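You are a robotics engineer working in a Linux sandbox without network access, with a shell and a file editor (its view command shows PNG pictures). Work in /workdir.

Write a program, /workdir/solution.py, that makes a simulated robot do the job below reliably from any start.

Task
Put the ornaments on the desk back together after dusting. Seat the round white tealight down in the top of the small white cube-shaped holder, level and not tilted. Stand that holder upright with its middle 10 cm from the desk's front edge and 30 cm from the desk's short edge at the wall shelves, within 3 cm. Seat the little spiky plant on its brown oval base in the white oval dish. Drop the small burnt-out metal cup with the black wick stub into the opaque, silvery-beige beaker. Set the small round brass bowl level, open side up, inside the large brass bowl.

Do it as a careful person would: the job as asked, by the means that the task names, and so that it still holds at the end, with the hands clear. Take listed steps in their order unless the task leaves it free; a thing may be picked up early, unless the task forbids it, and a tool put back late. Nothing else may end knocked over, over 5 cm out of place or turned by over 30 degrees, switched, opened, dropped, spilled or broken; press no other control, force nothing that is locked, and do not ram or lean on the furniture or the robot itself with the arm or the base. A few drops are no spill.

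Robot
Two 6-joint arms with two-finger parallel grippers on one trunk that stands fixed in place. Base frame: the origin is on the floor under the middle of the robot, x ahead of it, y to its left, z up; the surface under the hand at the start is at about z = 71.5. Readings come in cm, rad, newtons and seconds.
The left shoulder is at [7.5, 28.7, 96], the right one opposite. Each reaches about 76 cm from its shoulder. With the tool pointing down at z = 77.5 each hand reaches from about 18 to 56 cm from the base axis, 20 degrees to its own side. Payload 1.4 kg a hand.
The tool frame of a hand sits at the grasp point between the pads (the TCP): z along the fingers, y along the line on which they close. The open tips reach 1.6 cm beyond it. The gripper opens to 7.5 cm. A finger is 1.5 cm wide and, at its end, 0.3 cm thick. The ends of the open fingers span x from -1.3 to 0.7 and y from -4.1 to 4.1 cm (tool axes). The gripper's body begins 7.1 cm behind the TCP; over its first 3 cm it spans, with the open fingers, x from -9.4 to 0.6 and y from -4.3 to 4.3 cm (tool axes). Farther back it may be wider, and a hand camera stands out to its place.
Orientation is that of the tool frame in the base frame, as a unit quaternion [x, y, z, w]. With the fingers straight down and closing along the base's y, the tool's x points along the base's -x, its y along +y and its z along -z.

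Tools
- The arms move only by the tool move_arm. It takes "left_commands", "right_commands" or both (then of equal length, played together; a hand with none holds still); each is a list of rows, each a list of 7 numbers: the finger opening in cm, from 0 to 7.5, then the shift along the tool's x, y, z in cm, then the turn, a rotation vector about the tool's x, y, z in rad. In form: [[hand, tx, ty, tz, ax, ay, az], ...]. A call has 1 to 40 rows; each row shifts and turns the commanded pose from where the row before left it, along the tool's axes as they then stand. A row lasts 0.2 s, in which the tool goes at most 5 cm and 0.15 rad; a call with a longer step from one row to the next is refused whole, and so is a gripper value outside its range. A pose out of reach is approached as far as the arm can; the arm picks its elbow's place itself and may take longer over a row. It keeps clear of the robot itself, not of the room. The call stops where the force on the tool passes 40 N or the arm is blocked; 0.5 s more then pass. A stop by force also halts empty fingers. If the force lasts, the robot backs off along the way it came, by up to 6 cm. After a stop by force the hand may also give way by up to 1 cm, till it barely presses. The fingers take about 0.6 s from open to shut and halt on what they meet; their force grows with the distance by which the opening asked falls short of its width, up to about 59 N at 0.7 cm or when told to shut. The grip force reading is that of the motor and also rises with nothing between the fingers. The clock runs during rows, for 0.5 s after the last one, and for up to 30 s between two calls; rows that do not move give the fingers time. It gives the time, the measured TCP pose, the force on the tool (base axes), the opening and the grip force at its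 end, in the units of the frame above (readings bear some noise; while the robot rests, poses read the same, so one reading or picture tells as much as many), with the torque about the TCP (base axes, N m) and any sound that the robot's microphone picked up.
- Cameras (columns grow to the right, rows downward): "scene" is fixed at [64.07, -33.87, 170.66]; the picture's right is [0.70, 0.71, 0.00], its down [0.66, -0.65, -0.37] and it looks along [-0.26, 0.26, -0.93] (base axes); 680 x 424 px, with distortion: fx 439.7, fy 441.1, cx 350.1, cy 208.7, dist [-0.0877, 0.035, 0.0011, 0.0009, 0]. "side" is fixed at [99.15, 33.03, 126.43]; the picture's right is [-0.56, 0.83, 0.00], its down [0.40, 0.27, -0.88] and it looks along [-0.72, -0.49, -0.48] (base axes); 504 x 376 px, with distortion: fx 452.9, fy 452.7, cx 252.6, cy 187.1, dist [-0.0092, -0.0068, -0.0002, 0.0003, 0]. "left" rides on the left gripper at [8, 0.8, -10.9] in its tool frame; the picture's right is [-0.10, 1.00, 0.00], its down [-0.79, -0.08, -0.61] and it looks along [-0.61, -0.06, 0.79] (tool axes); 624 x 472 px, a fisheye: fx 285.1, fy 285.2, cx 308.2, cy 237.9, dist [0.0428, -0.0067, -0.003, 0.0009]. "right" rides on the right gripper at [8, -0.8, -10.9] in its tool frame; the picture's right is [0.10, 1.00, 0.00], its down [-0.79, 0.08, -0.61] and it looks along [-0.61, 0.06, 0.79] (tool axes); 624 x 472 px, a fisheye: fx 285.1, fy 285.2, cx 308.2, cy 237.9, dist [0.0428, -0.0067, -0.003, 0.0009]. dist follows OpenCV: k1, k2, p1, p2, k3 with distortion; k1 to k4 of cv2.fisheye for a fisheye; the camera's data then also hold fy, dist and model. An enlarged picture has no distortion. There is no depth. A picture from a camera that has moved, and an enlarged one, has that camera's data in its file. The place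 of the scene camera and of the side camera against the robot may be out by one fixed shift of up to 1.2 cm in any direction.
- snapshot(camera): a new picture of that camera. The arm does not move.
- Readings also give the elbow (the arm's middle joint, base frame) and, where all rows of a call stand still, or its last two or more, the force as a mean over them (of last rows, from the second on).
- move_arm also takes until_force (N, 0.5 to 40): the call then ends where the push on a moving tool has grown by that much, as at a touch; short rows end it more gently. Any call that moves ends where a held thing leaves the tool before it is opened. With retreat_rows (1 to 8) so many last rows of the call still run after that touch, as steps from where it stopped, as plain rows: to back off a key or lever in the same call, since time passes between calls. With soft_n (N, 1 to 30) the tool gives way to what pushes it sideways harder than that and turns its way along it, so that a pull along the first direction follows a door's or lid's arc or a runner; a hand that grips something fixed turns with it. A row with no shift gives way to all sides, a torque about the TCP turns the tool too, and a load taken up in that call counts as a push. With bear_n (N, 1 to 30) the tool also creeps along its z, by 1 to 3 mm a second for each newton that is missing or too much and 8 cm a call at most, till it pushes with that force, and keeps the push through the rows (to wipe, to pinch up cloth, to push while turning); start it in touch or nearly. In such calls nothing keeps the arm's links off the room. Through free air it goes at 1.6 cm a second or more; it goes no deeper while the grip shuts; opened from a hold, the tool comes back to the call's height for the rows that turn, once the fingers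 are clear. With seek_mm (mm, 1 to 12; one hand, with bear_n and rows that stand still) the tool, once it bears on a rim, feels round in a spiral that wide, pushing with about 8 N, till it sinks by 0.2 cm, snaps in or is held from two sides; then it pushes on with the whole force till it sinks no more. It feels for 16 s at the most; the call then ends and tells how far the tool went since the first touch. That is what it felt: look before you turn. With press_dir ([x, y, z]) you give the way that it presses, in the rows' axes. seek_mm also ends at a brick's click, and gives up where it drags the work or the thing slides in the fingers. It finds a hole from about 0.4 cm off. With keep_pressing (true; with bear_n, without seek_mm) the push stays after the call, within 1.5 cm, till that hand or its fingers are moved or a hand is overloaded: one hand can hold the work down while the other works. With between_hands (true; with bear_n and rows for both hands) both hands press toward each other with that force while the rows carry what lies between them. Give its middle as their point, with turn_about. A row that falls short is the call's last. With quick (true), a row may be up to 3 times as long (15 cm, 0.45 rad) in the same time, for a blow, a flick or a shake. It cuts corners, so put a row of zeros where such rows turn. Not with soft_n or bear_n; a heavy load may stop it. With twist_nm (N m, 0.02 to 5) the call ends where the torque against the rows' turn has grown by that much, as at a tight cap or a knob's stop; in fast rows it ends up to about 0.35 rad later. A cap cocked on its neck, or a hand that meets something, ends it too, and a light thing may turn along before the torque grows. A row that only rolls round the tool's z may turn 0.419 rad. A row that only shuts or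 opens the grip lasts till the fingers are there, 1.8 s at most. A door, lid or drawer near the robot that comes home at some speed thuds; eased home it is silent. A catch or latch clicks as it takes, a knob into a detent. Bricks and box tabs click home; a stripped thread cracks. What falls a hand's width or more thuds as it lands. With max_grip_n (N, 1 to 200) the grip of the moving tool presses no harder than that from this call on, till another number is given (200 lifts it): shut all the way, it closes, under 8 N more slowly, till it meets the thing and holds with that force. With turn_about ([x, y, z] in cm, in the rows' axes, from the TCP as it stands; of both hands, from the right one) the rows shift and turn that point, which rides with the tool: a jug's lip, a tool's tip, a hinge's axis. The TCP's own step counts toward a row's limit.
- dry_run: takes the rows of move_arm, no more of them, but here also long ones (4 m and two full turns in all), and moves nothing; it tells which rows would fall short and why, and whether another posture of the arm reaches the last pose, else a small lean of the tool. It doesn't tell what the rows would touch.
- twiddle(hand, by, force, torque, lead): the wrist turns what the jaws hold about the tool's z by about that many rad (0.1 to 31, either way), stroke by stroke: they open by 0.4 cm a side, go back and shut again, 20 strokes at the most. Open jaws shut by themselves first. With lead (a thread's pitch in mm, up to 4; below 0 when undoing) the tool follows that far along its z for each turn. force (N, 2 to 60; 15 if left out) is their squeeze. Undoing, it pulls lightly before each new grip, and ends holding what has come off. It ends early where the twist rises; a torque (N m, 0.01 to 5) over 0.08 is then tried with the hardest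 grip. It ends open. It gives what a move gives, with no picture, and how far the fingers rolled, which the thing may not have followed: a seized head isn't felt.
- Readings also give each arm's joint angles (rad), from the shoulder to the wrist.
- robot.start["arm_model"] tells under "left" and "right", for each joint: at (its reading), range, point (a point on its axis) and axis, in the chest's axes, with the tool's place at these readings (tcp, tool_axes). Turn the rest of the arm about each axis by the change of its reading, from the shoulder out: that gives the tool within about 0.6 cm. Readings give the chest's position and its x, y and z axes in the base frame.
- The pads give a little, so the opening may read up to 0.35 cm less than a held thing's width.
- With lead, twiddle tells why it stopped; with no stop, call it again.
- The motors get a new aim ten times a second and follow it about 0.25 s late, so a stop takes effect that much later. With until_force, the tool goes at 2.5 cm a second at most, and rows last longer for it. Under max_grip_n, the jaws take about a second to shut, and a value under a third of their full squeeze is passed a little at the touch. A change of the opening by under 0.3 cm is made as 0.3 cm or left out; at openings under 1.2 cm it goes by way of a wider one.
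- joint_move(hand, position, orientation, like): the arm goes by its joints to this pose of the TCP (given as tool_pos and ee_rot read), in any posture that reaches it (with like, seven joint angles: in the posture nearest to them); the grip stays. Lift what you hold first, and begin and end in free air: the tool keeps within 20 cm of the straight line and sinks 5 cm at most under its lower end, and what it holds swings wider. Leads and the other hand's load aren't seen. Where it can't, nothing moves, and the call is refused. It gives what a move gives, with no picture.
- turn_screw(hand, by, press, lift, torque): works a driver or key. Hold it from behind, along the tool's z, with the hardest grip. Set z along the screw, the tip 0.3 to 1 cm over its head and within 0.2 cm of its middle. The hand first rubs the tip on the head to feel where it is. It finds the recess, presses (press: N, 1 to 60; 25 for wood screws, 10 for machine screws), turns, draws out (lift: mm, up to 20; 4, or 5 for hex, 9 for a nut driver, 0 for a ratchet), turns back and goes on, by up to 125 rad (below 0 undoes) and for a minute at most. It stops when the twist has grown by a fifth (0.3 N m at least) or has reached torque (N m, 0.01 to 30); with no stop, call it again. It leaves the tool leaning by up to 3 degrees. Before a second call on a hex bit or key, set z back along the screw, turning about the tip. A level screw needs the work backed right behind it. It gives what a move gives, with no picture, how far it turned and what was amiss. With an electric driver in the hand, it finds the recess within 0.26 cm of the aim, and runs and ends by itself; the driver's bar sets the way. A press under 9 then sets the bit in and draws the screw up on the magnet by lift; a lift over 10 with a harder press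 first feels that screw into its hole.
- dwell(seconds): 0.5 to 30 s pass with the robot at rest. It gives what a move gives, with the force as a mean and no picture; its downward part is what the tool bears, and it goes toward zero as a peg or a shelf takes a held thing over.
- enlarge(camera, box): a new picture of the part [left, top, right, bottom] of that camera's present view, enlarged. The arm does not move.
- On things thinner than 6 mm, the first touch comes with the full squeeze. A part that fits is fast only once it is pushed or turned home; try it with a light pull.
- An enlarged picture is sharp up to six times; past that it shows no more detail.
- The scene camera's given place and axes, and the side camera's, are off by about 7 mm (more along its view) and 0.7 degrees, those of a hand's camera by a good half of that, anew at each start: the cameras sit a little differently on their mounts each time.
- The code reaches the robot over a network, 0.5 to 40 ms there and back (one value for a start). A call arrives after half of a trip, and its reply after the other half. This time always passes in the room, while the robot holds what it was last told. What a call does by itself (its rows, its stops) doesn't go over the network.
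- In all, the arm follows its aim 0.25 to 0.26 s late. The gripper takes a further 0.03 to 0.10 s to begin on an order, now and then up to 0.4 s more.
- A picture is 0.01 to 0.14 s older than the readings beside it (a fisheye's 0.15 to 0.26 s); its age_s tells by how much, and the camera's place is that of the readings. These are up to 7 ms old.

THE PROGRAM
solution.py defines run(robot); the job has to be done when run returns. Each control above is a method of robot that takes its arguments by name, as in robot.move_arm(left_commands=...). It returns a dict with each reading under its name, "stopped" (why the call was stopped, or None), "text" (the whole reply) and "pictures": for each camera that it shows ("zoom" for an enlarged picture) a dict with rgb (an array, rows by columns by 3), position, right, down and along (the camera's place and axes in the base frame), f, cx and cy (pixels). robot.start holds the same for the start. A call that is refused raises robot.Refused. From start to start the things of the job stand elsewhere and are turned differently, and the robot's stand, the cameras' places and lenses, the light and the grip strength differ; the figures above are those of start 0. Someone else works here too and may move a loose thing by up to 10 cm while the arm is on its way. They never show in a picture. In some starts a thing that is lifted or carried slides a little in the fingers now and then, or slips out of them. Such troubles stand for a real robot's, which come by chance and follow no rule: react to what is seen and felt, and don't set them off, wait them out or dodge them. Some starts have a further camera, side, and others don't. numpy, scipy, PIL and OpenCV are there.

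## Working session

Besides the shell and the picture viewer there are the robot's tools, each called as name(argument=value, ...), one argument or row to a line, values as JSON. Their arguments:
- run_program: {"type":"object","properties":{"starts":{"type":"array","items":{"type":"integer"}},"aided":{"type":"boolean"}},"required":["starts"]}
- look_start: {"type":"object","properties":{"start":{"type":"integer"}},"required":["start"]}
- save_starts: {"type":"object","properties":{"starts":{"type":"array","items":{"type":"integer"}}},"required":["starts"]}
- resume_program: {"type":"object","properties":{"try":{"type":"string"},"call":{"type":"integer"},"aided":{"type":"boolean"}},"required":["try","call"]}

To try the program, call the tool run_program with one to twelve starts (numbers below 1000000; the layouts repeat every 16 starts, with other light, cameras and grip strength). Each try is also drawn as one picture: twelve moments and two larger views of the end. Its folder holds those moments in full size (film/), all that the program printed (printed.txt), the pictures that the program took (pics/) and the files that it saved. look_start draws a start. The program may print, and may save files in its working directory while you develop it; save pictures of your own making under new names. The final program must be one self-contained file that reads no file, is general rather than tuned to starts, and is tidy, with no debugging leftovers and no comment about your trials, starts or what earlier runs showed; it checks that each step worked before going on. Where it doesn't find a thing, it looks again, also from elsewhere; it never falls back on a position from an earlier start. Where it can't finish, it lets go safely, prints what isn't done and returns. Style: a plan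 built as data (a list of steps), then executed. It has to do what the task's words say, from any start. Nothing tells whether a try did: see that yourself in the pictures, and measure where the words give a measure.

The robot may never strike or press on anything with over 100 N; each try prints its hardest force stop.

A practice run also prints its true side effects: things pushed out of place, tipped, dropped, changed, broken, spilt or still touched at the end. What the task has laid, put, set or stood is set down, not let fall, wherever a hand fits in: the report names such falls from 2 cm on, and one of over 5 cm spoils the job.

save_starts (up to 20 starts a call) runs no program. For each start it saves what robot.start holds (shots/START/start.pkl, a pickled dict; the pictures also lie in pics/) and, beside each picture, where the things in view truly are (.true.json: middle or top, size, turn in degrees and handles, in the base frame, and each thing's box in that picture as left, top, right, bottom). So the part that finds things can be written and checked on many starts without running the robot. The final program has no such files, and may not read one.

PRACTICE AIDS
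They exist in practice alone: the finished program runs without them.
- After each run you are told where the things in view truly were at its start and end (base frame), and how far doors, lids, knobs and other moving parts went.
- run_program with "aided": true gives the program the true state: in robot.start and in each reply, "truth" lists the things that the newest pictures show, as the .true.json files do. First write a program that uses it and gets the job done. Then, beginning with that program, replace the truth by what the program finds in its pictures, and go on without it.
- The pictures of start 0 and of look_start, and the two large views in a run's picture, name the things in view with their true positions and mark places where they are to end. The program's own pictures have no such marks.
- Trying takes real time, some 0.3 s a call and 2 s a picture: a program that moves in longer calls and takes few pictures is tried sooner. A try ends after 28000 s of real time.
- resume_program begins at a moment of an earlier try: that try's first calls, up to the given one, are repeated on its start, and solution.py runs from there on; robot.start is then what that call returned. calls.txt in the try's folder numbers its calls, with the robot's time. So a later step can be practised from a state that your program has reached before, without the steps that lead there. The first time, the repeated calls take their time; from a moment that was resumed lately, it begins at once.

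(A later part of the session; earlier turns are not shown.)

```bash
cd /workdir; ls; wc -l dev/p*.py solution.py; cat dev/p6_job.py
```

```text
build.py
dev
lg.sh
mont.py
pics
runs
shots
sm.py
solution.py
start0
tools_truth.py
   291 dev/p1_geom.py
   272 dev/p2_vision.py
   203 dev/p3_survey.py
   279 dev/p4_arm.py
   194 dev/p5_map.py
   406 dev/p6_job.py
  1692 solution.py
  3337 total
# ---------------------------------------------------------------- the plan

def grips(on_thing, on_pad, tilts, yaw=0.0, lean=0.0):
    """Tool poses in a thing's frame that bring a point between the pads onto a point of the thing."""
    return [pose(on_thing, turn(yaw * DEG * UP) @ leaning(tilt * DEG, lean * DEG)) @ pose(-np.array(on_pad))
            for tilt in tilts]


@dataclass
class Step:
    """Take a thing and put it into a container, or on a spot of the desk."""
    text: str
    thing: str
    target: str
    grips: list
    width: float                                  # of the thing between the pads
    opening: float                                # of the fingers while they close in
    squeeze: float                                # in N
    aim: float                                    # how near the thing is brought to its seat
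    limits: tuple                                 # done within this level distance, height and tilt
    spot: tuple = None                            # on the desk, from its corner
    narrow: bool = False                          # the fingers stay above the container's rim
    leeway: float = 0                             # the seat lies this far off the middle, for the outer finger


PLAN = [
    Step("seat the tealight in its holder", "tealight", "holder",
         grips((0, 0, 0.65), (0.1, 0, 1.6), (0, 8, 16, 24, 32, 40)),
         width=3.75, opening=5.8, squeeze=14, aim=0.13, limits=(0.8, 0.75, 9 * DEG), narrow=True),
    Step("stand the holder 10 cm from the front edge and 30 cm from the short edge", "holder", "desk",
         grips((0, 0, 4.8), (-0.6, 0, 0), (0, 10, 20, 30)),
         width=5.15, opening=7.2, squeeze=22, aim=0.3, limits=(2.2, 0.8, 6 * DEG), spot=(10, -30, 0)),
    Step("seat the plant in the oval dish", "plant", "dish",
         grips((-0.1, 0, 4.2), (-0.1, 0, 0.4), (-15, -8, 0), yaw=180)
         + grips((-0.1, 0, 4.2), (-0.4, 0, 0.4), (30, 38)),
         width=5.7, opening=7.5, squeeze=28, aim=0.3, limits=(3.5, 1.2, 15 * DEG)),
    Step("drop the burnt-out cup into the beaker", "burnt-out cup", "beaker",
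         grips((0, 0, 0.65), (0.1, 0, 1.6), (0, 8, 16, 24, 32, 40)),
         width=3.75, opening=5.8, squeeze=7, aim=0.4, limits=(3.7, 5.0, np.pi), narrow=True),
    Step("set the small bowl in the large bowl", "small bowl", "large bowl",
         grips((0, -7.05, 4.2), (-0.1, 0, 1.3), (8, 16, 24), lean=20)
         + grips((0, 7.05, 4.2), (-0.1, 0, 1.3), (8, 16, 24), lean=-20),
         width=0.4, opening=3.0, squeeze=50, aim=0.25, limits=(1.7, 1.0, 12 * DEG), leeway=0.2),
]
STRIDE = 3.0                                      # the hand goes down no farther between two looks
TRIES = 4                                         # for a step, and one more for each step that is done
MOST_TRIES = 25
BOTH_REACH = np.array([36.0, 0.0, DESK_Z])        # a place that either hand reaches with ease


def anchor(step, places):
    """The middle of the place where a step's thing is to stand."""
    if step.target == "desk":
        return places["desk"] @ pose(step.spot)
    return seated_in(step.target, places[step.target])


def seats(step):
    """Poses about the anchor in which the thing may be let go."""
    if step.target == "desk":
        shifts = 1.4 * np.array([(0, 0, 0), (1, 0, 0), (-1, 0, 0), (0, 1, 0), (0, -1, 0)])
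        return np.vstack([shifted(turns(np.arange(0, 360, 15) * DEG), shift) for shift in shifts])
    if SHAPES[step.target].symmetry == np.pi:
        return turns(np.array([0, 180, -8, 8, 172, 188]) * DEG)
    return turns(np.arange(0, 360, 7.5) * DEG)


def letting_go(step, places, seat, held):
    """The tool poses at which the thing is let go over these seats."""
    middle = anchor(step, places)
    tools = middle @ seat @ inverse(held)
    if not step.narrow:
        return shifted(tools, step.leeway * unit((middle[:3, 3] - tools[..., :3, 3]) * [1, 1, 0]))
    rim = places[step.target][2, 3] + SHAPES[step.target].height
    tips = carry(tools, hand_points(step.width))[..., 2].min(-1)
    return shifted(tools, np.maximum(rim + 0.1 - tips, 0)[..., None] * UP)


def misplacement(step, places):
    """How far a thing is from its seat: level distance, height and tilt."""
    off = inverse(anchor(step, places)) @ places[step.thing]
    return length(off[:2, 3]), abs(off[2, 3]), tilt_of(off)


def aside(step, places, near):
    """The move of a step's thing to a free spot of the desk, near a point."""
    spots = np.array(list(product(np.arange(8.0, 27), np.arange(-85.0, -7), [0])))
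    points = carry(places["desk"], spots)
    gaps = np.full(len(spots), 4.0 + SHAPES[step.thing].radius)
    for name, placed in places.items():
        if name not in ("desk", step.thing) and not stands_in(name, step.thing, places):
            gaps = np.minimum(gaps, SHAPES[name].beyond([np.max(SHAPES[name].wall, 0)], carry(inverse(placed), points)))
    spot = spots[np.argmax(10 * gaps - length(points - near))]
    return replace(step, target="desk", spot=spot, aim=0.6, limits=(4.0, 0.8, 6 * DEG), narrow=False, leeway=0)


def holds(arm, step):
    return abs(arm.gap - step.width) < 0.8 and arm.gap > 0.12


# ---------------------------------------------------------------- doing it

class Job:
    def __init__(self, robot):
        self.arms = [Arm(robot, side) for side in SIDES]
        self.map = Map(robot)
        self.tried = Counter()                    # how often each step, and each grip of it, was tried
        self.taken_from = None

    @property
    def places(self):
        return self.map.places

    def park(self, but=None):
        for arm in self.arms:
            if arm is not but:
                arm.park(self.places)

    def done(self, step):
        if step.thing not in self.places or (step.target != "desk" and step.thing not in self.map.contents):
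            return False
        return all(np.less_equal(misplacement(step, self.places), step.limits))

    def next_step(self):
        """The first step that is not done and may still be tried, by a fresh look at the whole desk."""
        self.park()
        self.map.survey()
        waiting = [step for step in PLAN if not self.done(step)]
        return next((step for step in waiting if self.tried[step.text] < TRIES + len(PLAN) - len(waiting)), None)

    # ---- choosing

    def rate(self, arm, tools, points, places, close_to, least=0.3):
        """A score for each tool pose by its room, its reach and its camera's sight; very low where it is unfit."""
        reach = np.minimum(*(reach_margin(arm.side, shifted(tools, lift * UP - arm.offset)) for lift in (0, 9)))
        scores, able = np.full(len(tools), -100.0), reach > 0.03
        if able.any():
            factors = {**dict.fromkeys(close_to, 4), "desk": 6}
            room = np.min([clearance(carry(shifted(tools[able], way_out(tools[able]) * lift), points), places, factors)
                           for lift in (0, 2, 4.5)], 0)
            around = {name: placed for name, placed in places.items() if name not in factors}
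            sight = clearance(carry(tools[able], SIGHT_POINTS), around, {"desk": 100})
            fair = 3 * np.tanh(room / 2) + 3 * np.tanh(reach[able] / 0.17) + np.tanh(sight / 1.5) - 1
            scores[able] = np.where(room > least, fair, -50)
        return scores

    def rate_seats(self, arm, step, held, least=0.3):
        """A score for each seat, for a thing held like this."""
        others = {name: placed for name, placed in self.places.items()
                  if name not in [step.thing, *self.map.riders(step.thing)]}
        options = seats(step)
        tools = shifted(letting_go(step, self.places, options, held), 0.6 * UP * step.narrow)
        scores = self.rate(arm, tools, hand_points(step.width + 1.0), others, [step.target], least)
        if step.target == "desk":
            scores[clearance(carry(anchor(step, self.places) @ options, SHAPES[step.thing].points + UP), others) < 0.3] = -50
        elif SHAPES[step.target].power > 2:
            along, across = (tools[:, :3, 1] @ self.places[step.target][:3, :2]).T
            scores += 1.5 * abs(along * across)   # a square leaves most play along its diagonals
        return scores - 1.2 * length(options[:, :2, 3]) - 1e-4 * np.arange(len(scores))

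    def choose_grip(self, step):
        """The arm, the grip's number and its pose on the thing that suit both taking and placing best."""
        best, found = -5.0, None
        others = {name: placed for name, placed in self.places.items() if name not in self.map.riders(step.thing)}
        close_to = [step.thing, container_of(step.thing, self.places)]
        for arm, (index, grip) in product(self.arms, enumerate(step.grips)):
            options = likenesses(step.thing) @ grip
            taking = self.rate(arm, self.places[step.thing] @ options, hand_points(step.opening), others, close_to)
            if taking.max() < -5:
                continue
            both = taking.max(), self.rate_seats(arm, step, inverse(grip)).max()
            slant = np.arcsin(abs(grip[2, 0]))
            score = min(both) + 0.3 * sum(both) - 2.5 * slant - 0.5 * self.tried[step.text, arm.side, index]
            if score > best:
                best, found = score, (arm, index, options[taking.argmax()])
        note("grip", found and found[0].side, found and found[1], best)  # DEV
        return found

    # ---- moving by sight

    def hover(self, arm, tool, least):
        """The lowest pose above a tool pose at which hand and load are well clear; an empty hand stays high."""
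        tools = shifted(np.tile(tool, (16, 1, 1)), np.outer(least + np.arange(16.0), UP))
        clear = clearance(carry(tools, arm.points()), arm.outside(self.places)) > (2.3 if arm.load else 4.0)
        if not arm.load:
            clear &= (tools[:, 2, 3] > ABOVE_ALL) | (reach_margin(arm.side, shifted(tools, UP - arm.offset)) < 0.03)
        return tools[clear.argmax() if clear.any() else 0]

    def look(self, arm, step, focus, enlarged=False):
        if arm.load and not holds(arm, step):
            raise Trouble(f"the {step.thing} has left the hand")
        _, moved = self.map.look(arm, focus, enlarged)
        return moved

    def watch(self, *arguments):
        for name in self.look(*arguments):
            raise Moved(f"the {name} was moved")

    def close_in(self, arm, step, focus, goal, level, height, stride=STRIDE):
        """Move to goal(), which follows what is seen, until the hand is seen to be there or felt to rest."""
        enlarged = min(level, height) < 0.25 and focus != "desk" and SHAPES[focus].radius < 4
        most_force, touches = 13, 0
        for _ in range(6):
            if arm.move(goal(), 0.7 * level, 0.7 * height, stride, most_force):
                most_force = min(most_force + 6, 25)      # the joints' friction counts in it
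            touches += arm.ease()
            self.watch(arm, step, focus, enlarged)
            note("close_in", most_force, arm.error(goal())[0], arm.error(goal())[1] / DEG)  # DEV
            if arm.is_at(goal(), level, height):
                return
            if touches == 2:
                height = 1.0 if arm.load and not step.narrow else 0.3
                break
        if not arm.is_at(goal(), 2 * level, 2 * height, 6 * DEG):
            raise Trouble(f"the hand stays {length(arm.error(goal())[0]):.1f} cm from its aim")

    def come_over(self, arm, step, focus, goal):
        """Travel to above goal() and go down, stride by stride, until it is near."""
        arm.travel(self.hover(arm, goal(), 1.5), self.places)
        for _ in range(8):
            self.watch(arm, step, focus)
            above = -arm.error(goal())[0][2]
            if above < STRIDE + 0.5:
                return
            arm.follow([shifted(goal(), (above - STRIDE) * UP)], 1.0, until_force=20)

    def look_down(self, point):
        """A hand's view of a point from above, with an enlargement; None if no hand gets there."""
        cost, tool, arm = min(((*arm.vantage(point, self.places), arm) for arm in self.arms), key=lambda way: way[0])
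        if tool is None:
            return None
        self.park(but=arm)
        arm.grip(WIDE_OPEN)
        arm.travel(tool, self.places)
        view, _ = self.map.look(arm)
        arm.enlarge(view, point)
        keep("down", view, self.places, arm)  # DEV
        return view

    def search(self, name):
        """Look for a thing from above: where it was last seen, in the containers and all over the desk."""
        last = self.map.last_seen[name][:3, 3] if name in self.map.last_seen else BOTH_REACH
        points = [np.r_[last[:2], DESK_Z], *carry(self.places["desk"], list(product((8, 26), range(-8, -90, -20), [0])))]
        points += [seated_in(other, placed)[:3, 3] for other, placed in self.places.items() if fits_in(name, other)]
        for point in sorted(points, key=lambda point: length((point - last)[:2])):
            view = self.look_down(point)
            if view and self.map.find_near(view, name, point, least=FOUND + 0.07):
                return
        self.tried[name] += 1
        raise Trouble(f"the {name} is not found")

    # ---- taking and placing

    def reach_for(self, step):
        """Bring the open fingers around the thing; tells of which arm."""
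        choice = self.choose_grip(step)
        if choice is None:
            raise Trouble(f"no hand has room and reach for the {step.thing}")
        arm, index, grip = choice
        self.tried[step.text, arm.side, index] += 1
        self.park(but=arm)
        arm.grip(WIDE_OPEN)

        def grasp(back=0.0):
            tool = self.places[step.thing] @ grip
            return shifted(tool, back * way_out(tool))

        self.come_over(arm, step, step.thing, lambda: grasp(4.0))
        arm.opening = step.opening
        self.close_in(arm, step, step.thing, lambda: grasp(4.0), 0.6, 1.0, 2 * STRIDE)
        self.close_in(arm, step, step.thing, grasp, 0.3, 0.2 if SHAPES[step.thing].height < 2 else 0.3)
        return arm

    def take(self, step):
        """Pick the thing up; tells with which arm."""
        self.map.contents.pop(step.thing, None)
        arm = despite_moves(self.reach_for, step)
        arm.grip(0, max_grip_n=step.squeeze)
        for _ in range(4):
            if arm.gap > step.width + 0.4:        # a fingertip that drags on the desk halts a gentle grip
                arm.follow([shifted(arm.tool, 0.2 * UP)], 1.0)
        if not holds(arm, step):
            raise Trouble(f"the fingers close to {arm.gap:.1f} cm, which is not the {step.thing}")
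        self.look(arm, step, step.thing, SHAPES[step.thing].height < 2)
        self.taken_from = self.places[step.thing][:3, 3]
        arm.load = {name: inverse(arm.tool) @ self.places[name] for name in [step.thing, *self.map.riders(step.thing)]}
        arm.follow([shifted(arm.tool, 3 * UP)], 0.6)
        self.look(arm, step, None)
        return arm

    def lower(self, arm, step):
        """Carry the thing over its seat and bring it down."""
        scores = self.rate_seats(arm, step, arm.load[step.thing], least=-1.2)
        if scores.max() < -5:
            raise Trouble(f"there is no room or reach to place the {step.thing}")
        seat = seats(step)[scores.argmax()]

        def goal(lift=0.0):
            return shifted(letting_go(step, self.places, seat, arm.load[step.thing]), lift * UP)

        self.come_over(arm, step, step.target, lambda: goal(1.6))
        self.close_in(arm, step, step.target, lambda: goal(1.6), step.aim, 0.5)
        if step.narrow:
            self.close_in(arm, step, step.target, goal, 1.5 * step.aim, 0.15, 0.5)
            return
        for most_force in (10, 14, 18):
            arm.follow([goal(-0.5)], 0.4, until_force=most_force)
            rests = arm.ease()
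            self.look(arm, step, step.target)
            note("set_down", goal()[:3, 3] - arm.tool[:3, 3])  # DEV
            if rests or arm.error(goal())[0][2] > -0.35:
                break
        if arm.error(goal())[0][2] < -2.0:
            raise Trouble(f"the {step.thing} does not come down")

    def place(self, arm, step):
        despite_moves(self.lower, arm, step)
        fall = anchor(step, self.places)[2, 3] - self.places[step.thing][2, 3]
        self.map.put(step.thing, shifted(self.places[step.thing], fall * UP))
        self.let_go(arm, step)

    def let_go(self, arm, step):
        """Open the fingers and take the hand up and away."""
        arm.grip(max(arm.opening, min(WIDE_OPEN, step.width + 1.2)))
        arm.load = {}
        out = shifted(arm.tool, 3.5 * way_out(arm.tool))
        arm.follow([out, self.hover(arm, out, 2)], 1.5)

    def inspect(self, step):
        """Look from above at how the thing, and what it holds, has come to rest."""
        point = anchor(step, self.places)[:3, 3]
        view = self.look_down(point)
        for name in [step.thing, *self.map.riders(step.thing)]:
            if not (view and self.map.find_near(view, name, point, reach=3, least=CONFIRMED)):
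                self.map.contents.pop(name, None)
                raise Trouble(f"the {name} is not seen at its place")
        note("inspect", misplacement(step, self.places))  # DEV
        if not self.done(step):
            raise Trouble(f"the {step.thing} does not sit right")

    def move_thing(self, step):
        self.place(self.take(step), step)
        self.inspect(step)

    def do(self, step):
        self.tried[step.text] += 1
        for name in (step.target, step.thing):
            if name not in self.places or (self.map.is_home(name) and name not in self.map.contents):
                if self.tried[name] > 1:
                    raise Trouble(f"the {name} is still missing")
                self.search(name)
        if not self.done(step):
            if self.choose_grip(step) is None:
                self.move_thing(aside(step, self.places, BOTH_REACH))
            self.move_thing(step)

    # ---- when a step has failed

    def put_down(self, arm, step):
        """Set what the hand holds back on the desk, by sight or else by touch."""
        try:
            despite_moves(self.lower, arm, aside(step, self.places, self.taken_from))
        except Trouble:
            if holds(arm, step):
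                foot = (arm.tool @ arm.load[step.thing])[2, 3]
                arm.follow([shifted(arm.tool, (DESK_Z - 0.5 - foot) * UP)], 0.5, until_force=8)

    def recover(self, step):
        for arm in self.arms:
            arm.ease()
            if arm.load:
                arm.send(np.zeros((3, 6)))
                if holds(arm, step):
                    self.put_down(arm, step)
                for name, held in arm.load.items():
                    self.places[name] = self.map.last_seen[name] = upright(arm.tool @ held)
                    self.map.contents.pop(name, None)
            if not arm.parked:
                self.let_go(arm, step)


def despite_moves(action, *arguments):
    """Do an action, beginning it again if things are moved meanwhile."""
    for _ in range(3):
        try:
            return action(*arguments)
        except Moved as moved:
            note("MOVED", moved)  # DEV
            continue
    return action(*arguments)


def run(robot):
    job, step = Job(robot), PLAN[0]
    for _ in range(MOST_TRIES):
        try:
            step = job.next_step()
            if step is None:
                break
            job.do(step)
        except (Trouble, robot.Refused) as trouble:
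            print(f"Setback: {str(trouble)[:90]}")
            note("TROUBLE", trouble)  # DEV
            job.recover(step)
    left = [step.text for step in PLAN if not job.done(step)]
    print("Not done: " + "; ".join(left) if left else "All done.")
```

run_program(
  starts=[45,35,46,47,49,50,52,54,55,56],
  aided=true,
)

```text
start 45: the program ran to its end; ended at 413 s after 265 calls; force stops 0; side effects: none; picture: runs/014_start45/film.png
truly, at the start (base frame, cm): tealight middle [43.8, -4.3, 72.3], turned 103.0 degrees; tealight holder top [37.3, 6.5, 75.3], turned 90.0 degrees; tealight holder middle [37.3, 6.5, 74.5], turned 90.0 degrees; desk top [76.5, -35.0, 71.5], turned -90.0 degrees; air plant middle [42.0, 27.2, 77.2], turned -141.0 degrees; white dish top [55.0, 20.0, 72.1], turned -90.0 degrees; spent tealight middle [36.6, -3.3, 72.3], turned -5.0 degrees; candle glass middle [56.1, 1.0, 76.2], turned -76.0 degrees; small metal bowl middle [42.5, -24.0, 74.2], turned -90.0 degrees; metal bowl top [63.0, -24.0, 71.9], turned -90.0 degrees; oval dish middle [55.0, 20.0, 74.3], turned -90.0 degrees
truly, at the end (base frame, cm): tealight middle [44.4, 10.2, 76.1], turned -85.0 degrees; tealight holder top [44.4, 10.0, 75.3], turned 60.0 degrees; tealight holder middle [44.4, 10.0, 74.5], turned 60.0 degrees; desk top [76.5, -35.0, 71.5], turned -90.0 degrees; air plant middle [55.7, 19.4, 77.8], turned -74.0 degrees; spent tealight middle [56.1, 1.2, 73.1], turned -35.0 degrees; candle glass middle [56.1, 1.0, 76.2], turned -76.0 degrees; small metal bowl middle [63.9, -23.8, 74.6], turned -36.0 degrees; metal bowl top [63.0, -24.0, 71.9], turned -90.0 degrees; timer dial middle [45.4, -76.6, 75.9], turned to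 0.0 degrees (shut 0.0, open 270.0)
truly, parts that move: timer dial turns from 0 (shut) to 270 (open) degrees: 0 at the start, 0 to 0 on the way, 0 at the end
All done.

start 35: the program ran to its end; ended at 402 s after 253 calls; force stops 0; side effects: none; picture: runs/014_start35/film.png
truly, at the start (base frame, cm): tealight middle [32.1, 4.7, 72.3], turned -150.0 degrees; tealight holder top [37.1, -4.9, 75.3], turned -97.0 degrees; tealight holder middle [37.1, -4.9, 74.5], turned -97.0 degrees; desk top [71.5, -35.0, 71.5], turned -90.0 degrees; air plant middle [36.8, 20.9, 77.2], turned 154.0 degrees; white dish top [50.0, 20.0, 72.1], turned -90.0 degrees; spent tealight middle [31.1, -11.4, 72.3], turned -161.0 degrees; candle glass middle [49.9, -3.0, 76.2], turned -80.0 degrees; small metal bowl middle [35.2, -23.5, 74.2], turned -84.0 degrees; metal bowl top [58.0, -24.0, 71.9], turned -90.0 degrees; oval dish middle [50.0, 20.0, 74.3], turned -90.0 degrees; large metal bowl middle [58.0, -24.0, 75.2], turned -90.0 degrees
truly, at the end (base frame, cm): tealight middle [38.9, 10.1, 76.1], turned 170.0 degrees; tealight holder top [39.0, 10.1, 75.3], turned -119.0 degrees; tealight holder middle [39.0, 10.1, 74.5], turned -119.0 degrees; desk top [71.5, -35.0, 71.5], turned -90.0 degrees; air plant middle [50.2, 20.1, 77.8], turned -84.0 degrees; white dish top [50.0, 20.0, 72.1], turned -90.0 degrees; spent tealight middle [49.8, -3.1, 73.1], turned -78.0 degrees; candle glass middle [49.9, -3.0, 76.2], turned -80.0 degrees; small metal bowl middle [58.6, -23.8, 74.6], turned -19.0 degrees; metal bowl top [58.0, -24.0, 71.9], turned -90.0 degrees; timer dial middle [40.4, -76.6, 75.9], turned to 0.0 degrees (shut 0.0, open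 270.0)
truly, parts that move: timer dial turns from 0 (shut) to 270 (open) degrees: 0 at the start, 0 to 0 on the way, 0 at the end
All done.

start 46: the program ran to its end; ended at 380 s after 224 calls; force stops 0; side effects: none; picture: runs/014_start46/film.png
truly, at the start (base frame, cm): tealight middle [31.0, 6.5, 72.3], turned 2.0 degrees; tealight holder top [29.9, -2.8, 75.3], turned 62.0 degrees; tealight holder middle [29.9, -2.8, 74.5], turned 62.0 degrees; desk top [66.5, -35.0, 71.5], turned -90.0 degrees; air plant middle [32.3, 32.0, 77.2], turned 135.0 degrees; white dish top [45.0, 20.0, 72.1], turned -90.0 degrees; spent tealight middle [28.4, -11.5, 72.3], turned 2.0 degrees; candle glass middle [39.7, -5.2, 76.2], turned 92.0 degrees; small metal bowl middle [29.6, -33.0, 74.2], turned -89.0 degrees; metal bowl top [53.0, -24.0, 71.9], turned -90.0 degrees; oval dish middle [45.0, 20.0, 74.3], turned -90.0 degrees; large metal bowl middle [53.0, -24.0, 75.2], turned -90.0 degrees; massage ball middle [61.0, 7.0, 75.2], turned -90.0 degrees; massage ball middle [61.0, -1.0, 75.2], turned -90.0 degrees; ball tray middle [61.0, 3.0, 73.0], turned -90.0 degrees; dumbbell middle [64.0, 20.0, 74.1], turned 5.0 degrees
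truly, at the end (base frame, cm): tealight middle [33.8, 9.8, 76.1], turned -178.0 degrees; tealight holder top [33.9, 9.8, 75.3], turned 75.0 degrees; tealight holder middle [33.9, 9.8, 74.5], turned 75.0 degrees; desk top [66.5, -35.0, 71.5], turned -90.0 degrees; air plant middle [44.9, 20.3, 77.8], turned 97.0 degrees; white dish top [45.0, 20.0, 72.1], turned -90.0 degrees; spent tealight middle [39.6, -5.2, 73.1], turned -178.0 degrees; candle glass middle [39.7, -5.2, 76.2], turned 92.0 degrees; small metal bowl middle [53.2, -24.0, 74.6], turned -152.0 degrees; metal bowl top [53.0, -24.0, 71.9], turned -90.0 degrees; timer dial middle [35.4, -76.6, 75.9], turned to 0.0 degrees (shut 0.0, open 270.0); stretch timer middle [35.0, -80.0, 73.3], turned -90.0 degrees
truly, parts that move: timer dial turns from 0 (shut) to 270 (open) degrees: 0 at the start, 0 to 0 on the way, 0 at the end; start key slides from 0 (shut) to 2 (open) mm: -0 at the start, -0 to -0 on the way, -0 at the end
All done.

start 47: the program ran to its end; ended at 413 s after 280 calls; force stops 0; side effects: none; picture: runs/014_start47/film.png
truly, at the start (base frame, cm): tealight middle [43.0, 12.4, 72.3], turned -98.0 degrees; tealight holder top [41.8, 1.8, 75.3], turned 22.0 degrees; tealight holder middle [41.8, 1.8, 74.5], turned 22.0 degrees; desk top [76.5, -35.0, 71.5], turned -90.0 degrees; air plant middle [38.9, 28.7, 77.2], turned 53.0 degrees; white dish top [55.9, 14.2, 72.1], turned 93.0 degrees; spent tealight middle [45.4, -7.4, 72.3], turned 14.0 degrees; candle glass middle [54.7, -4.7, 76.2], turned 109.0 degrees; small metal bowl middle [41.8, -22.0, 74.2], turned -75.0 degrees; metal bowl top [63.0, -24.0, 71.9], turned -90.0 degrees; oval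 dish middle [55.9, 14.2, 74.3], turned 93.0 degrees
truly, at the end (base frame, cm): tealight middle [44.0, 10.8, 76.1], turned 6.0 degrees; tealight holder top [44.0, 10.7, 75.3], turned 104.0 degrees; tealight holder middle [44.0, 10.7, 74.5], turned 104.0 degrees; desk top [76.5, -35.0, 71.5], turned -90.0 degrees; air plant middle [56.2, 14.4, 77.8], turned -81.0 degrees; spent tealight middle [54.6, -4.8, 73.1], turned 36.0 degrees; candle glass middle [54.7, -4.7, 76.2], turned 109.0 degrees; small metal bowl middle [63.9, -23.7, 74.6], turned -20.0 degrees; metal bowl top [63.0, -24.0, 71.9], turned -90.0 degrees; timer dial middle [45.5, -76.5, 75.9], turned to 0.0 degrees (shut 0.0, open 270.0)
truly, parts that move: timer dial turns from 0 (shut) to 270 (open) degrees: 0 at the start, 0 to 0 on the way, 0 at the end
All done.

start 49: the program ran to its end; ended at 379 s after 244 calls; force stops 0; side effects: none; picture: runs/014_start49/film.png
truly, at the start (base frame, cm): tealight middle [59.3, -3.3, 72.3], turned -123.0 degrees; tealight holder top [37.7, -1.6, 75.3], turned 68.0 degrees; tealight holder middle [37.7, -1.6, 74.5], turned 68.0 degrees; desk top [76.5, -40.0, 71.5], turned -90.0 degrees; air plant middle [39.0, 22.5, 77.2], turned -160.0 degrees; white dish top [54.8, 21.9, 72.1], turned 71.0 degrees; spent tealight middle [42.6, -11.4, 72.3], turned 75.0 degrees; candle glass middle [55.7, -12.1, 76.2], turned 172.0 degrees; small metal bowl middle [39.7, -27.5, 74.2], turned -180.0 degrees; metal bowl top [63.0, -29.0, 71.9], turned -90.0 degrees; oval dish middle [54.8, 21.9, 74.3], turned 71.0 degrees; large metal bowl middle [63.0, -29.0, 75.2], turned -90.0 degrees
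truly, at the end (base frame, cm): tealight middle [44.0, 4.9, 76.1], turned 179.0 degrees; tealight holder top [44.0, 5.1, 75.3], turned 46.0 degrees; tealight holder middle [44.0, 5.1, 74.5], turned 46.0 degrees; desk top [76.5, -40.0, 71.5], turned -90.0 degrees; air plant middle [54.6, 22.3, 77.8], turned 60.0 degrees; white dish top [54.8, 21.9, 72.1], turned 71.0 degrees; spent tealight middle [55.6, -12.1, 73.1], turned 120.0 degrees; candle glass middle [55.7, -12.1, 76.2], turned 172.0 degrees; small metal bowl middle [63.9, -28.8, 74.6], turned -123.0 degrees; metal bowl top [63.0, -29.0, 71.9], turned -90.0 degrees
All done.

start 50: the program ran to its end; ended at 361 s after 244 calls; force stops 0; side effects: none; picture: runs/014_start50/film.png
truly, at the start (base frame, cm): tealight middle [42.0, -10.5, 72.3], turned 64.0 degrees; tealight holder top [39.6, -3.7, 75.3], turned 178.0 degrees; tealight holder middle [39.6, -3.7, 74.5], turned 178.0 degrees; desk top [71.5, -35.0, 71.5], turned -90.0 degrees; air plant middle [33.4, 30.6, 77.2], turned 90.0 degrees; white dish top [51.3, 12.9, 72.1], turned 92.0 degrees; spent tealight middle [35.6, -12.5, 72.3], turned -100.0 degrees; candle glass middle [54.1, -3.8, 76.2], turned 7.0 degrees; small metal bowl middle [36.5, -33.0, 74.2], turned 6.0 degrees; metal bowl top [58.0, -24.0, 71.9], turned -90.0 degrees; oval dish middle [51.3, 12.9, 74.3], turned 92.0 degrees; large metal bowl middle [58.0, -24.0, 75.2], turned -90.0 degrees; massage ball middle [66.0, -1.0, 75.2], turned -90.0 degrees
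truly, at the end (base frame, cm): tealight middle [39.1, 10.1, 76.1], turned 18.0 degrees; tealight holder top [39.0, 9.9, 75.3], turned -166.0 degrees; tealight holder middle [39.0, 9.9, 74.5], turned -166.0 degrees; desk top [71.5, -35.0, 71.5], turned -90.0 degrees; air plant middle [51.0, 13.1, 77.8], turned -87.0 degrees; spent tealight middle [54.0, -3.9, 73.1], turned -16.0 degrees; candle glass middle [54.1, -3.8, 76.2], turned 7.0 degrees; small metal bowl middle [58.5, -23.9, 74.6], turned 74.0 degrees; metal bowl top [58.0, -24.0, 71.9], turned -90.0 degrees; timer dial middle [40.4, -76.6, 75.9], turned to 0.0 degrees (shut 0.0, open 270.0)
truly, parts that move: timer dial turns from 0 (shut) to 270 (open) degrees: 0 at the start, 0 to 0 on the way, 0 at the end
All done.

start 52: the program ran to its end; ended at 395 s after 267 calls; force stops 0; side effects: none; picture: runs/014_start52/film.png
truly, at the start (base frame, cm): tealight middle [53.2, 9.7, 72.3], turned 179.0 degrees; tealight holder top [40.4, 4.1, 75.3], turned -3.0 degrees; tealight holder middle [40.4, 4.1, 74.5], turned -3.0 degrees; desk top [71.5, -30.0, 71.5], turned -90.0 degrees; air plant middle [35.2, 28.4, 77.2], turned -17.0 degrees; white dish top [49.6, 29.4, 72.1], turned -98.0 degrees; spent tealight middle [37.9, -3.2, 72.3], turned -2.0 degrees; candle glass middle [50.5, -1.0, 76.2], turned -87.0 degrees; small metal bowl middle [35.6, -18.6, 74.2], turned -175.0 degrees; metal bowl top [57.8, -18.1, 71.9], turned 178.0 degrees; oval dish middle [49.6, 29.4, 74.3], turned -98.0 degrees; large metal bowl middle [57.8, -18.1, 75.2], turned 178.0 degrees; massage ball middle [66.0, 12.0, 75.2], turned -90.0 degrees
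truly, at the end (base frame, cm): tealight middle [39.1, 15.3, 76.1], turned 144.0 degrees; tealight holder top [38.9, 15.4, 75.3], turned 0.0 degrees; tealight holder middle [38.9, 15.4, 74.5], turned 0.0 degrees; desk top [71.5, -30.0, 71.5], turned -90.0 degrees; air plant middle [49.6, 29.7, 77.8], turned 78.0 degrees; spent tealight middle [50.3, -1.3, 73.1], turned 42.0 degrees; candle glass middle [50.5, -1.0, 76.2], turned -87.0 degrees; small metal bowl middle [58.1, -18.0, 74.6], turned 131.0 degrees; metal bowl top [57.8, -18.1, 71.9], turned 178.0 degrees; timer dial middle [40.4, -71.6, 75.9], turned to 0.0 degrees (shut 0.0, open 270.0); stretch timer middle [40.0, -75.0, 73.3], turned -90.0 degrees; start key middle [38.7, -79.5, 75.1], slid to -0.0 (shut 0.0, open 0.2)
truly, parts that move: timer dial turns from 0 (shut) to 270 (open) degrees: 0 at the start, 0 to 0 on the way, 0 at the end; start key slides from 0 (shut) to 2 (open) mm: -0 at the start, -0 to -0 on the way, -0 at the end
All done.

start 54: the program ran to its end; ended at 642 s after 400 calls; force stops 0; side effects: tealight holder tipped; tealight holder on the floor; tealight on the floor; tealight holder was dropped, not set down; picture: runs/014_start54/film.png
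truly, at the start (base frame, cm): tealight middle [42.6, 4.3, 72.3], turned -41.0 degrees; tealight holder top [28.7, -1.8, 75.3], turned 63.0 degrees; tealight holder middle [28.7, -1.8, 74.5], turned 63.0 degrees; desk top [66.5, -35.0, 71.5], turned -90.0 degrees; air plant middle [29.3, 23.0, 77.2], turned -104.0 degrees; white dish top [43.9, 27.8, 72.1], turned 87.0 degrees; spent tealight middle [34.3, -8.9, 72.3], turned 109.0 degrees; candle glass middle [43.0, -7.1, 76.2], turned -170.0 degrees; small metal bowl middle [30.2, -30.1, 74.2], turned 86.0 degrees; metal bowl top [53.0, -24.0, 71.9], turned -90.0 degrees; large metal bowl middle [53.0, -24.0, 75.2], turned -90.0 degrees; oval dish middle [43.9, 27.8, 74.3], turned 87.0 degrees; massage ball middle [61.0, 7.0, 75.2], turned -90.0 degrees; massage ball middle [61.0, -1.0, 75.2], turned -90.0 degrees
truly, at the end (base frame, cm): tealight middle [30.0, 39.3, 0.8], turned -41.0 degrees; tealight holder top [40.3, 83.4, 2.5], turned 169.0 degrees; tealight holder middle [39.5, 83.6, 2.4], turned 169.0 degrees; desk top [66.5, -35.0, 71.5], turned -90.0 degrees; air plant middle [44.0, 27.6, 77.8], turned -92.0 degrees; white dish top [43.9, 27.8, 72.1], turned 87.0 degrees; spent tealight middle [43.0, -7.2, 73.1], turned -108.0 degrees; candle glass middle [43.0, -7.1, 76.2], turned -170.0 degrees; small metal bowl middle [53.6, -24.0, 74.6], turned 144.0 degrees; metal bowl top [53.0, -24.0, 71.9], turned -90.0 degrees; timer dial middle [35.4, -76.6, 75.9], turned to 0.0 degrees (shut 0.0, open 270.0); stretch timer middle [35.0, -80.0, 73.3], turned -90.0 degrees; oval dish middle [43.9, 27.8, 74.3], turned 87.0 degrees
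truly, parts that move: timer dial turns from 0 (shut) to 270 (open) degrees: 0 at the start, 0 to 0 on the way, 0 at the end; start key slides from 0 (shut) to 2 (open) mm: -0 at the start, -0 to -0 on the way, -0 at the end; left pedal turns from 0 (shut) to 360 (open) degrees: -0 at the start, -0 to -0 on the way, -0 at the end
Setback: the holder is not where it was
Setback: the holder is not found
Setback: the holder is not found
Setback: the holder is still missing
Setback: the holder is still missing
Setback: the holder is still missing
Setback: the holder is still missing
Setback: the holder is still missing
Setback: the holder is still missing
Setback: the holder is still missing
Setback: the holder is still missing
Setback: the holder is still missing
Setback: the holder is still missing
Setback: the holder is still missing
Not done: seat the tealight in its holder; stand the holder 10 cm from the front edge and 30 cm from the short edge

start 55: the program ran to its end; ended at 385 s after 268 calls; force stops 0; side effects: none; picture: runs/014_start55/film.png
truly, at the start (base frame, cm): tealight middle [53.8, 6.3, 72.3], turned 7.0 degrees; tealight holder top [31.7, 10.6, 75.3], turned -52.0 degrees; tealight holder middle [31.7, 10.6, 74.5], turned -52.0 degrees; desk top [71.5, -35.0, 71.5], turned -90.0 degrees; air plant middle [35.5, 34.0, 77.2], turned -152.0 degrees; white dish top [50.0, 20.0, 72.1], turned -90.0 degrees; spent tealight middle [31.9, -10.0, 72.3], turned -108.0 degrees; candle glass middle [48.0, -3.3, 76.2], turned -128.0 degrees; small metal bowl middle [36.4, -30.9, 74.2], turned -162.0 degrees; metal bowl top [58.0, -24.0, 71.9], turned -90.0 degrees; oval dish middle [50.0, 20.0, 74.3], turned -90.0 degrees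; large metal bowl middle [58.0, -24.0, 75.2], turned -90.0 degrees; massage ball middle [66.0, 7.0, 75.2], turned -90.0 degrees
truly, at the end (base frame, cm): tealight middle [38.7, 10.4, 76.1], turned 93.0 degrees; tealight holder top [38.8, 10.3, 75.3], turned 150.0 degrees; tealight holder middle [38.8, 10.3, 74.5], turned 150.0 degrees; desk top [71.5, -35.0, 71.5], turned -90.0 degrees; air plant middle [50.0, 20.1, 77.8], turned -91.0 degrees; spent tealight middle [47.9, -3.2, 73.1], turned -48.0 degrees; candle glass middle [48.0, -3.3, 76.2], turned -128.0 degrees; small metal bowl middle [59.1, -23.8, 74.6], turned -104.0 degrees; metal bowl top [58.0, -24.0, 71.9], turned -90.0 degrees; timer dial middle [40.4, -76.6, 75.9], turned to 0.0 degrees (shut 0.0, open 270.0)
truly, parts that move: timer dial turns from 0 (shut) to 270 (open) degrees: 0 at the start, 0 to 0 on the way, 0 at the end
All done.

start 56: the program ran to its end; ended at 402 s after 250 calls; force stops 0; side effects: none; picture: runs/014_start56/film.png
truly, at the start (base frame, cm): tealight middle [56.2, 16.5, 72.3], turned -69.0 degrees; tealight holder top [43.9, 3.5, 75.3], turned -22.0 degrees; tealight holder middle [43.9, 3.5, 74.5], turned -22.0 degrees; desk top [76.5, -30.0, 71.5], turned -90.0 degrees; air plant middle [38.9, 29.3, 77.2], turned -1.0 degrees; white dish top [51.7, 31.5, 72.1], turned -95.0 degrees; spent tealight middle [38.3, -7.7, 72.3], turned -14.0 degrees; candle glass middle [55.4, -0.3, 76.2], turned 33.0 degrees; small metal bowl middle [40.1, -24.3, 74.2], turned -87.0 degrees; metal bowl top [61.4, -19.2, 71.9], turned -174.0 degrees; oval dish middle [51.7, 31.5, 74.3], turned -95.0 degrees
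truly, at the end (base frame, cm): tealight middle [43.9, 15.5, 76.1], turned 21.0 degrees; tealight holder top [44.0, 15.3, 75.3], turned 150.0 degrees; tealight holder middle [44.0, 15.3, 74.5], turned 150.0 degrees; desk top [76.5, -30.0, 71.5], turned -90.0 degrees; air plant middle [51.7, 31.7, 77.8], turned -86.0 degrees; spent tealight middle [55.3, -0.5, 73.1], turned 47.0 degrees; candle glass middle [55.4, -0.3, 76.2], turned 33.0 degrees; small metal bowl middle [62.2, -19.2, 74.6], turned -14.0 degrees; metal bowl top [61.4, -19.2, 71.9], turned -174.0 degrees; timer dial middle [45.4, -71.6, 75.9], turned to 0.0 degrees (shut 0.0, open 270.0); stretch timer middle [45.0, -75.0, 73.3], turned -90.0 degrees
truly, parts that move: timer dial turns from 0 (shut) to 270 (open) degrees: 0 at the start, 0 to 0 on the way, 0 at the end
Setback: the burnt-out cup is not seen at its place
All done.
```

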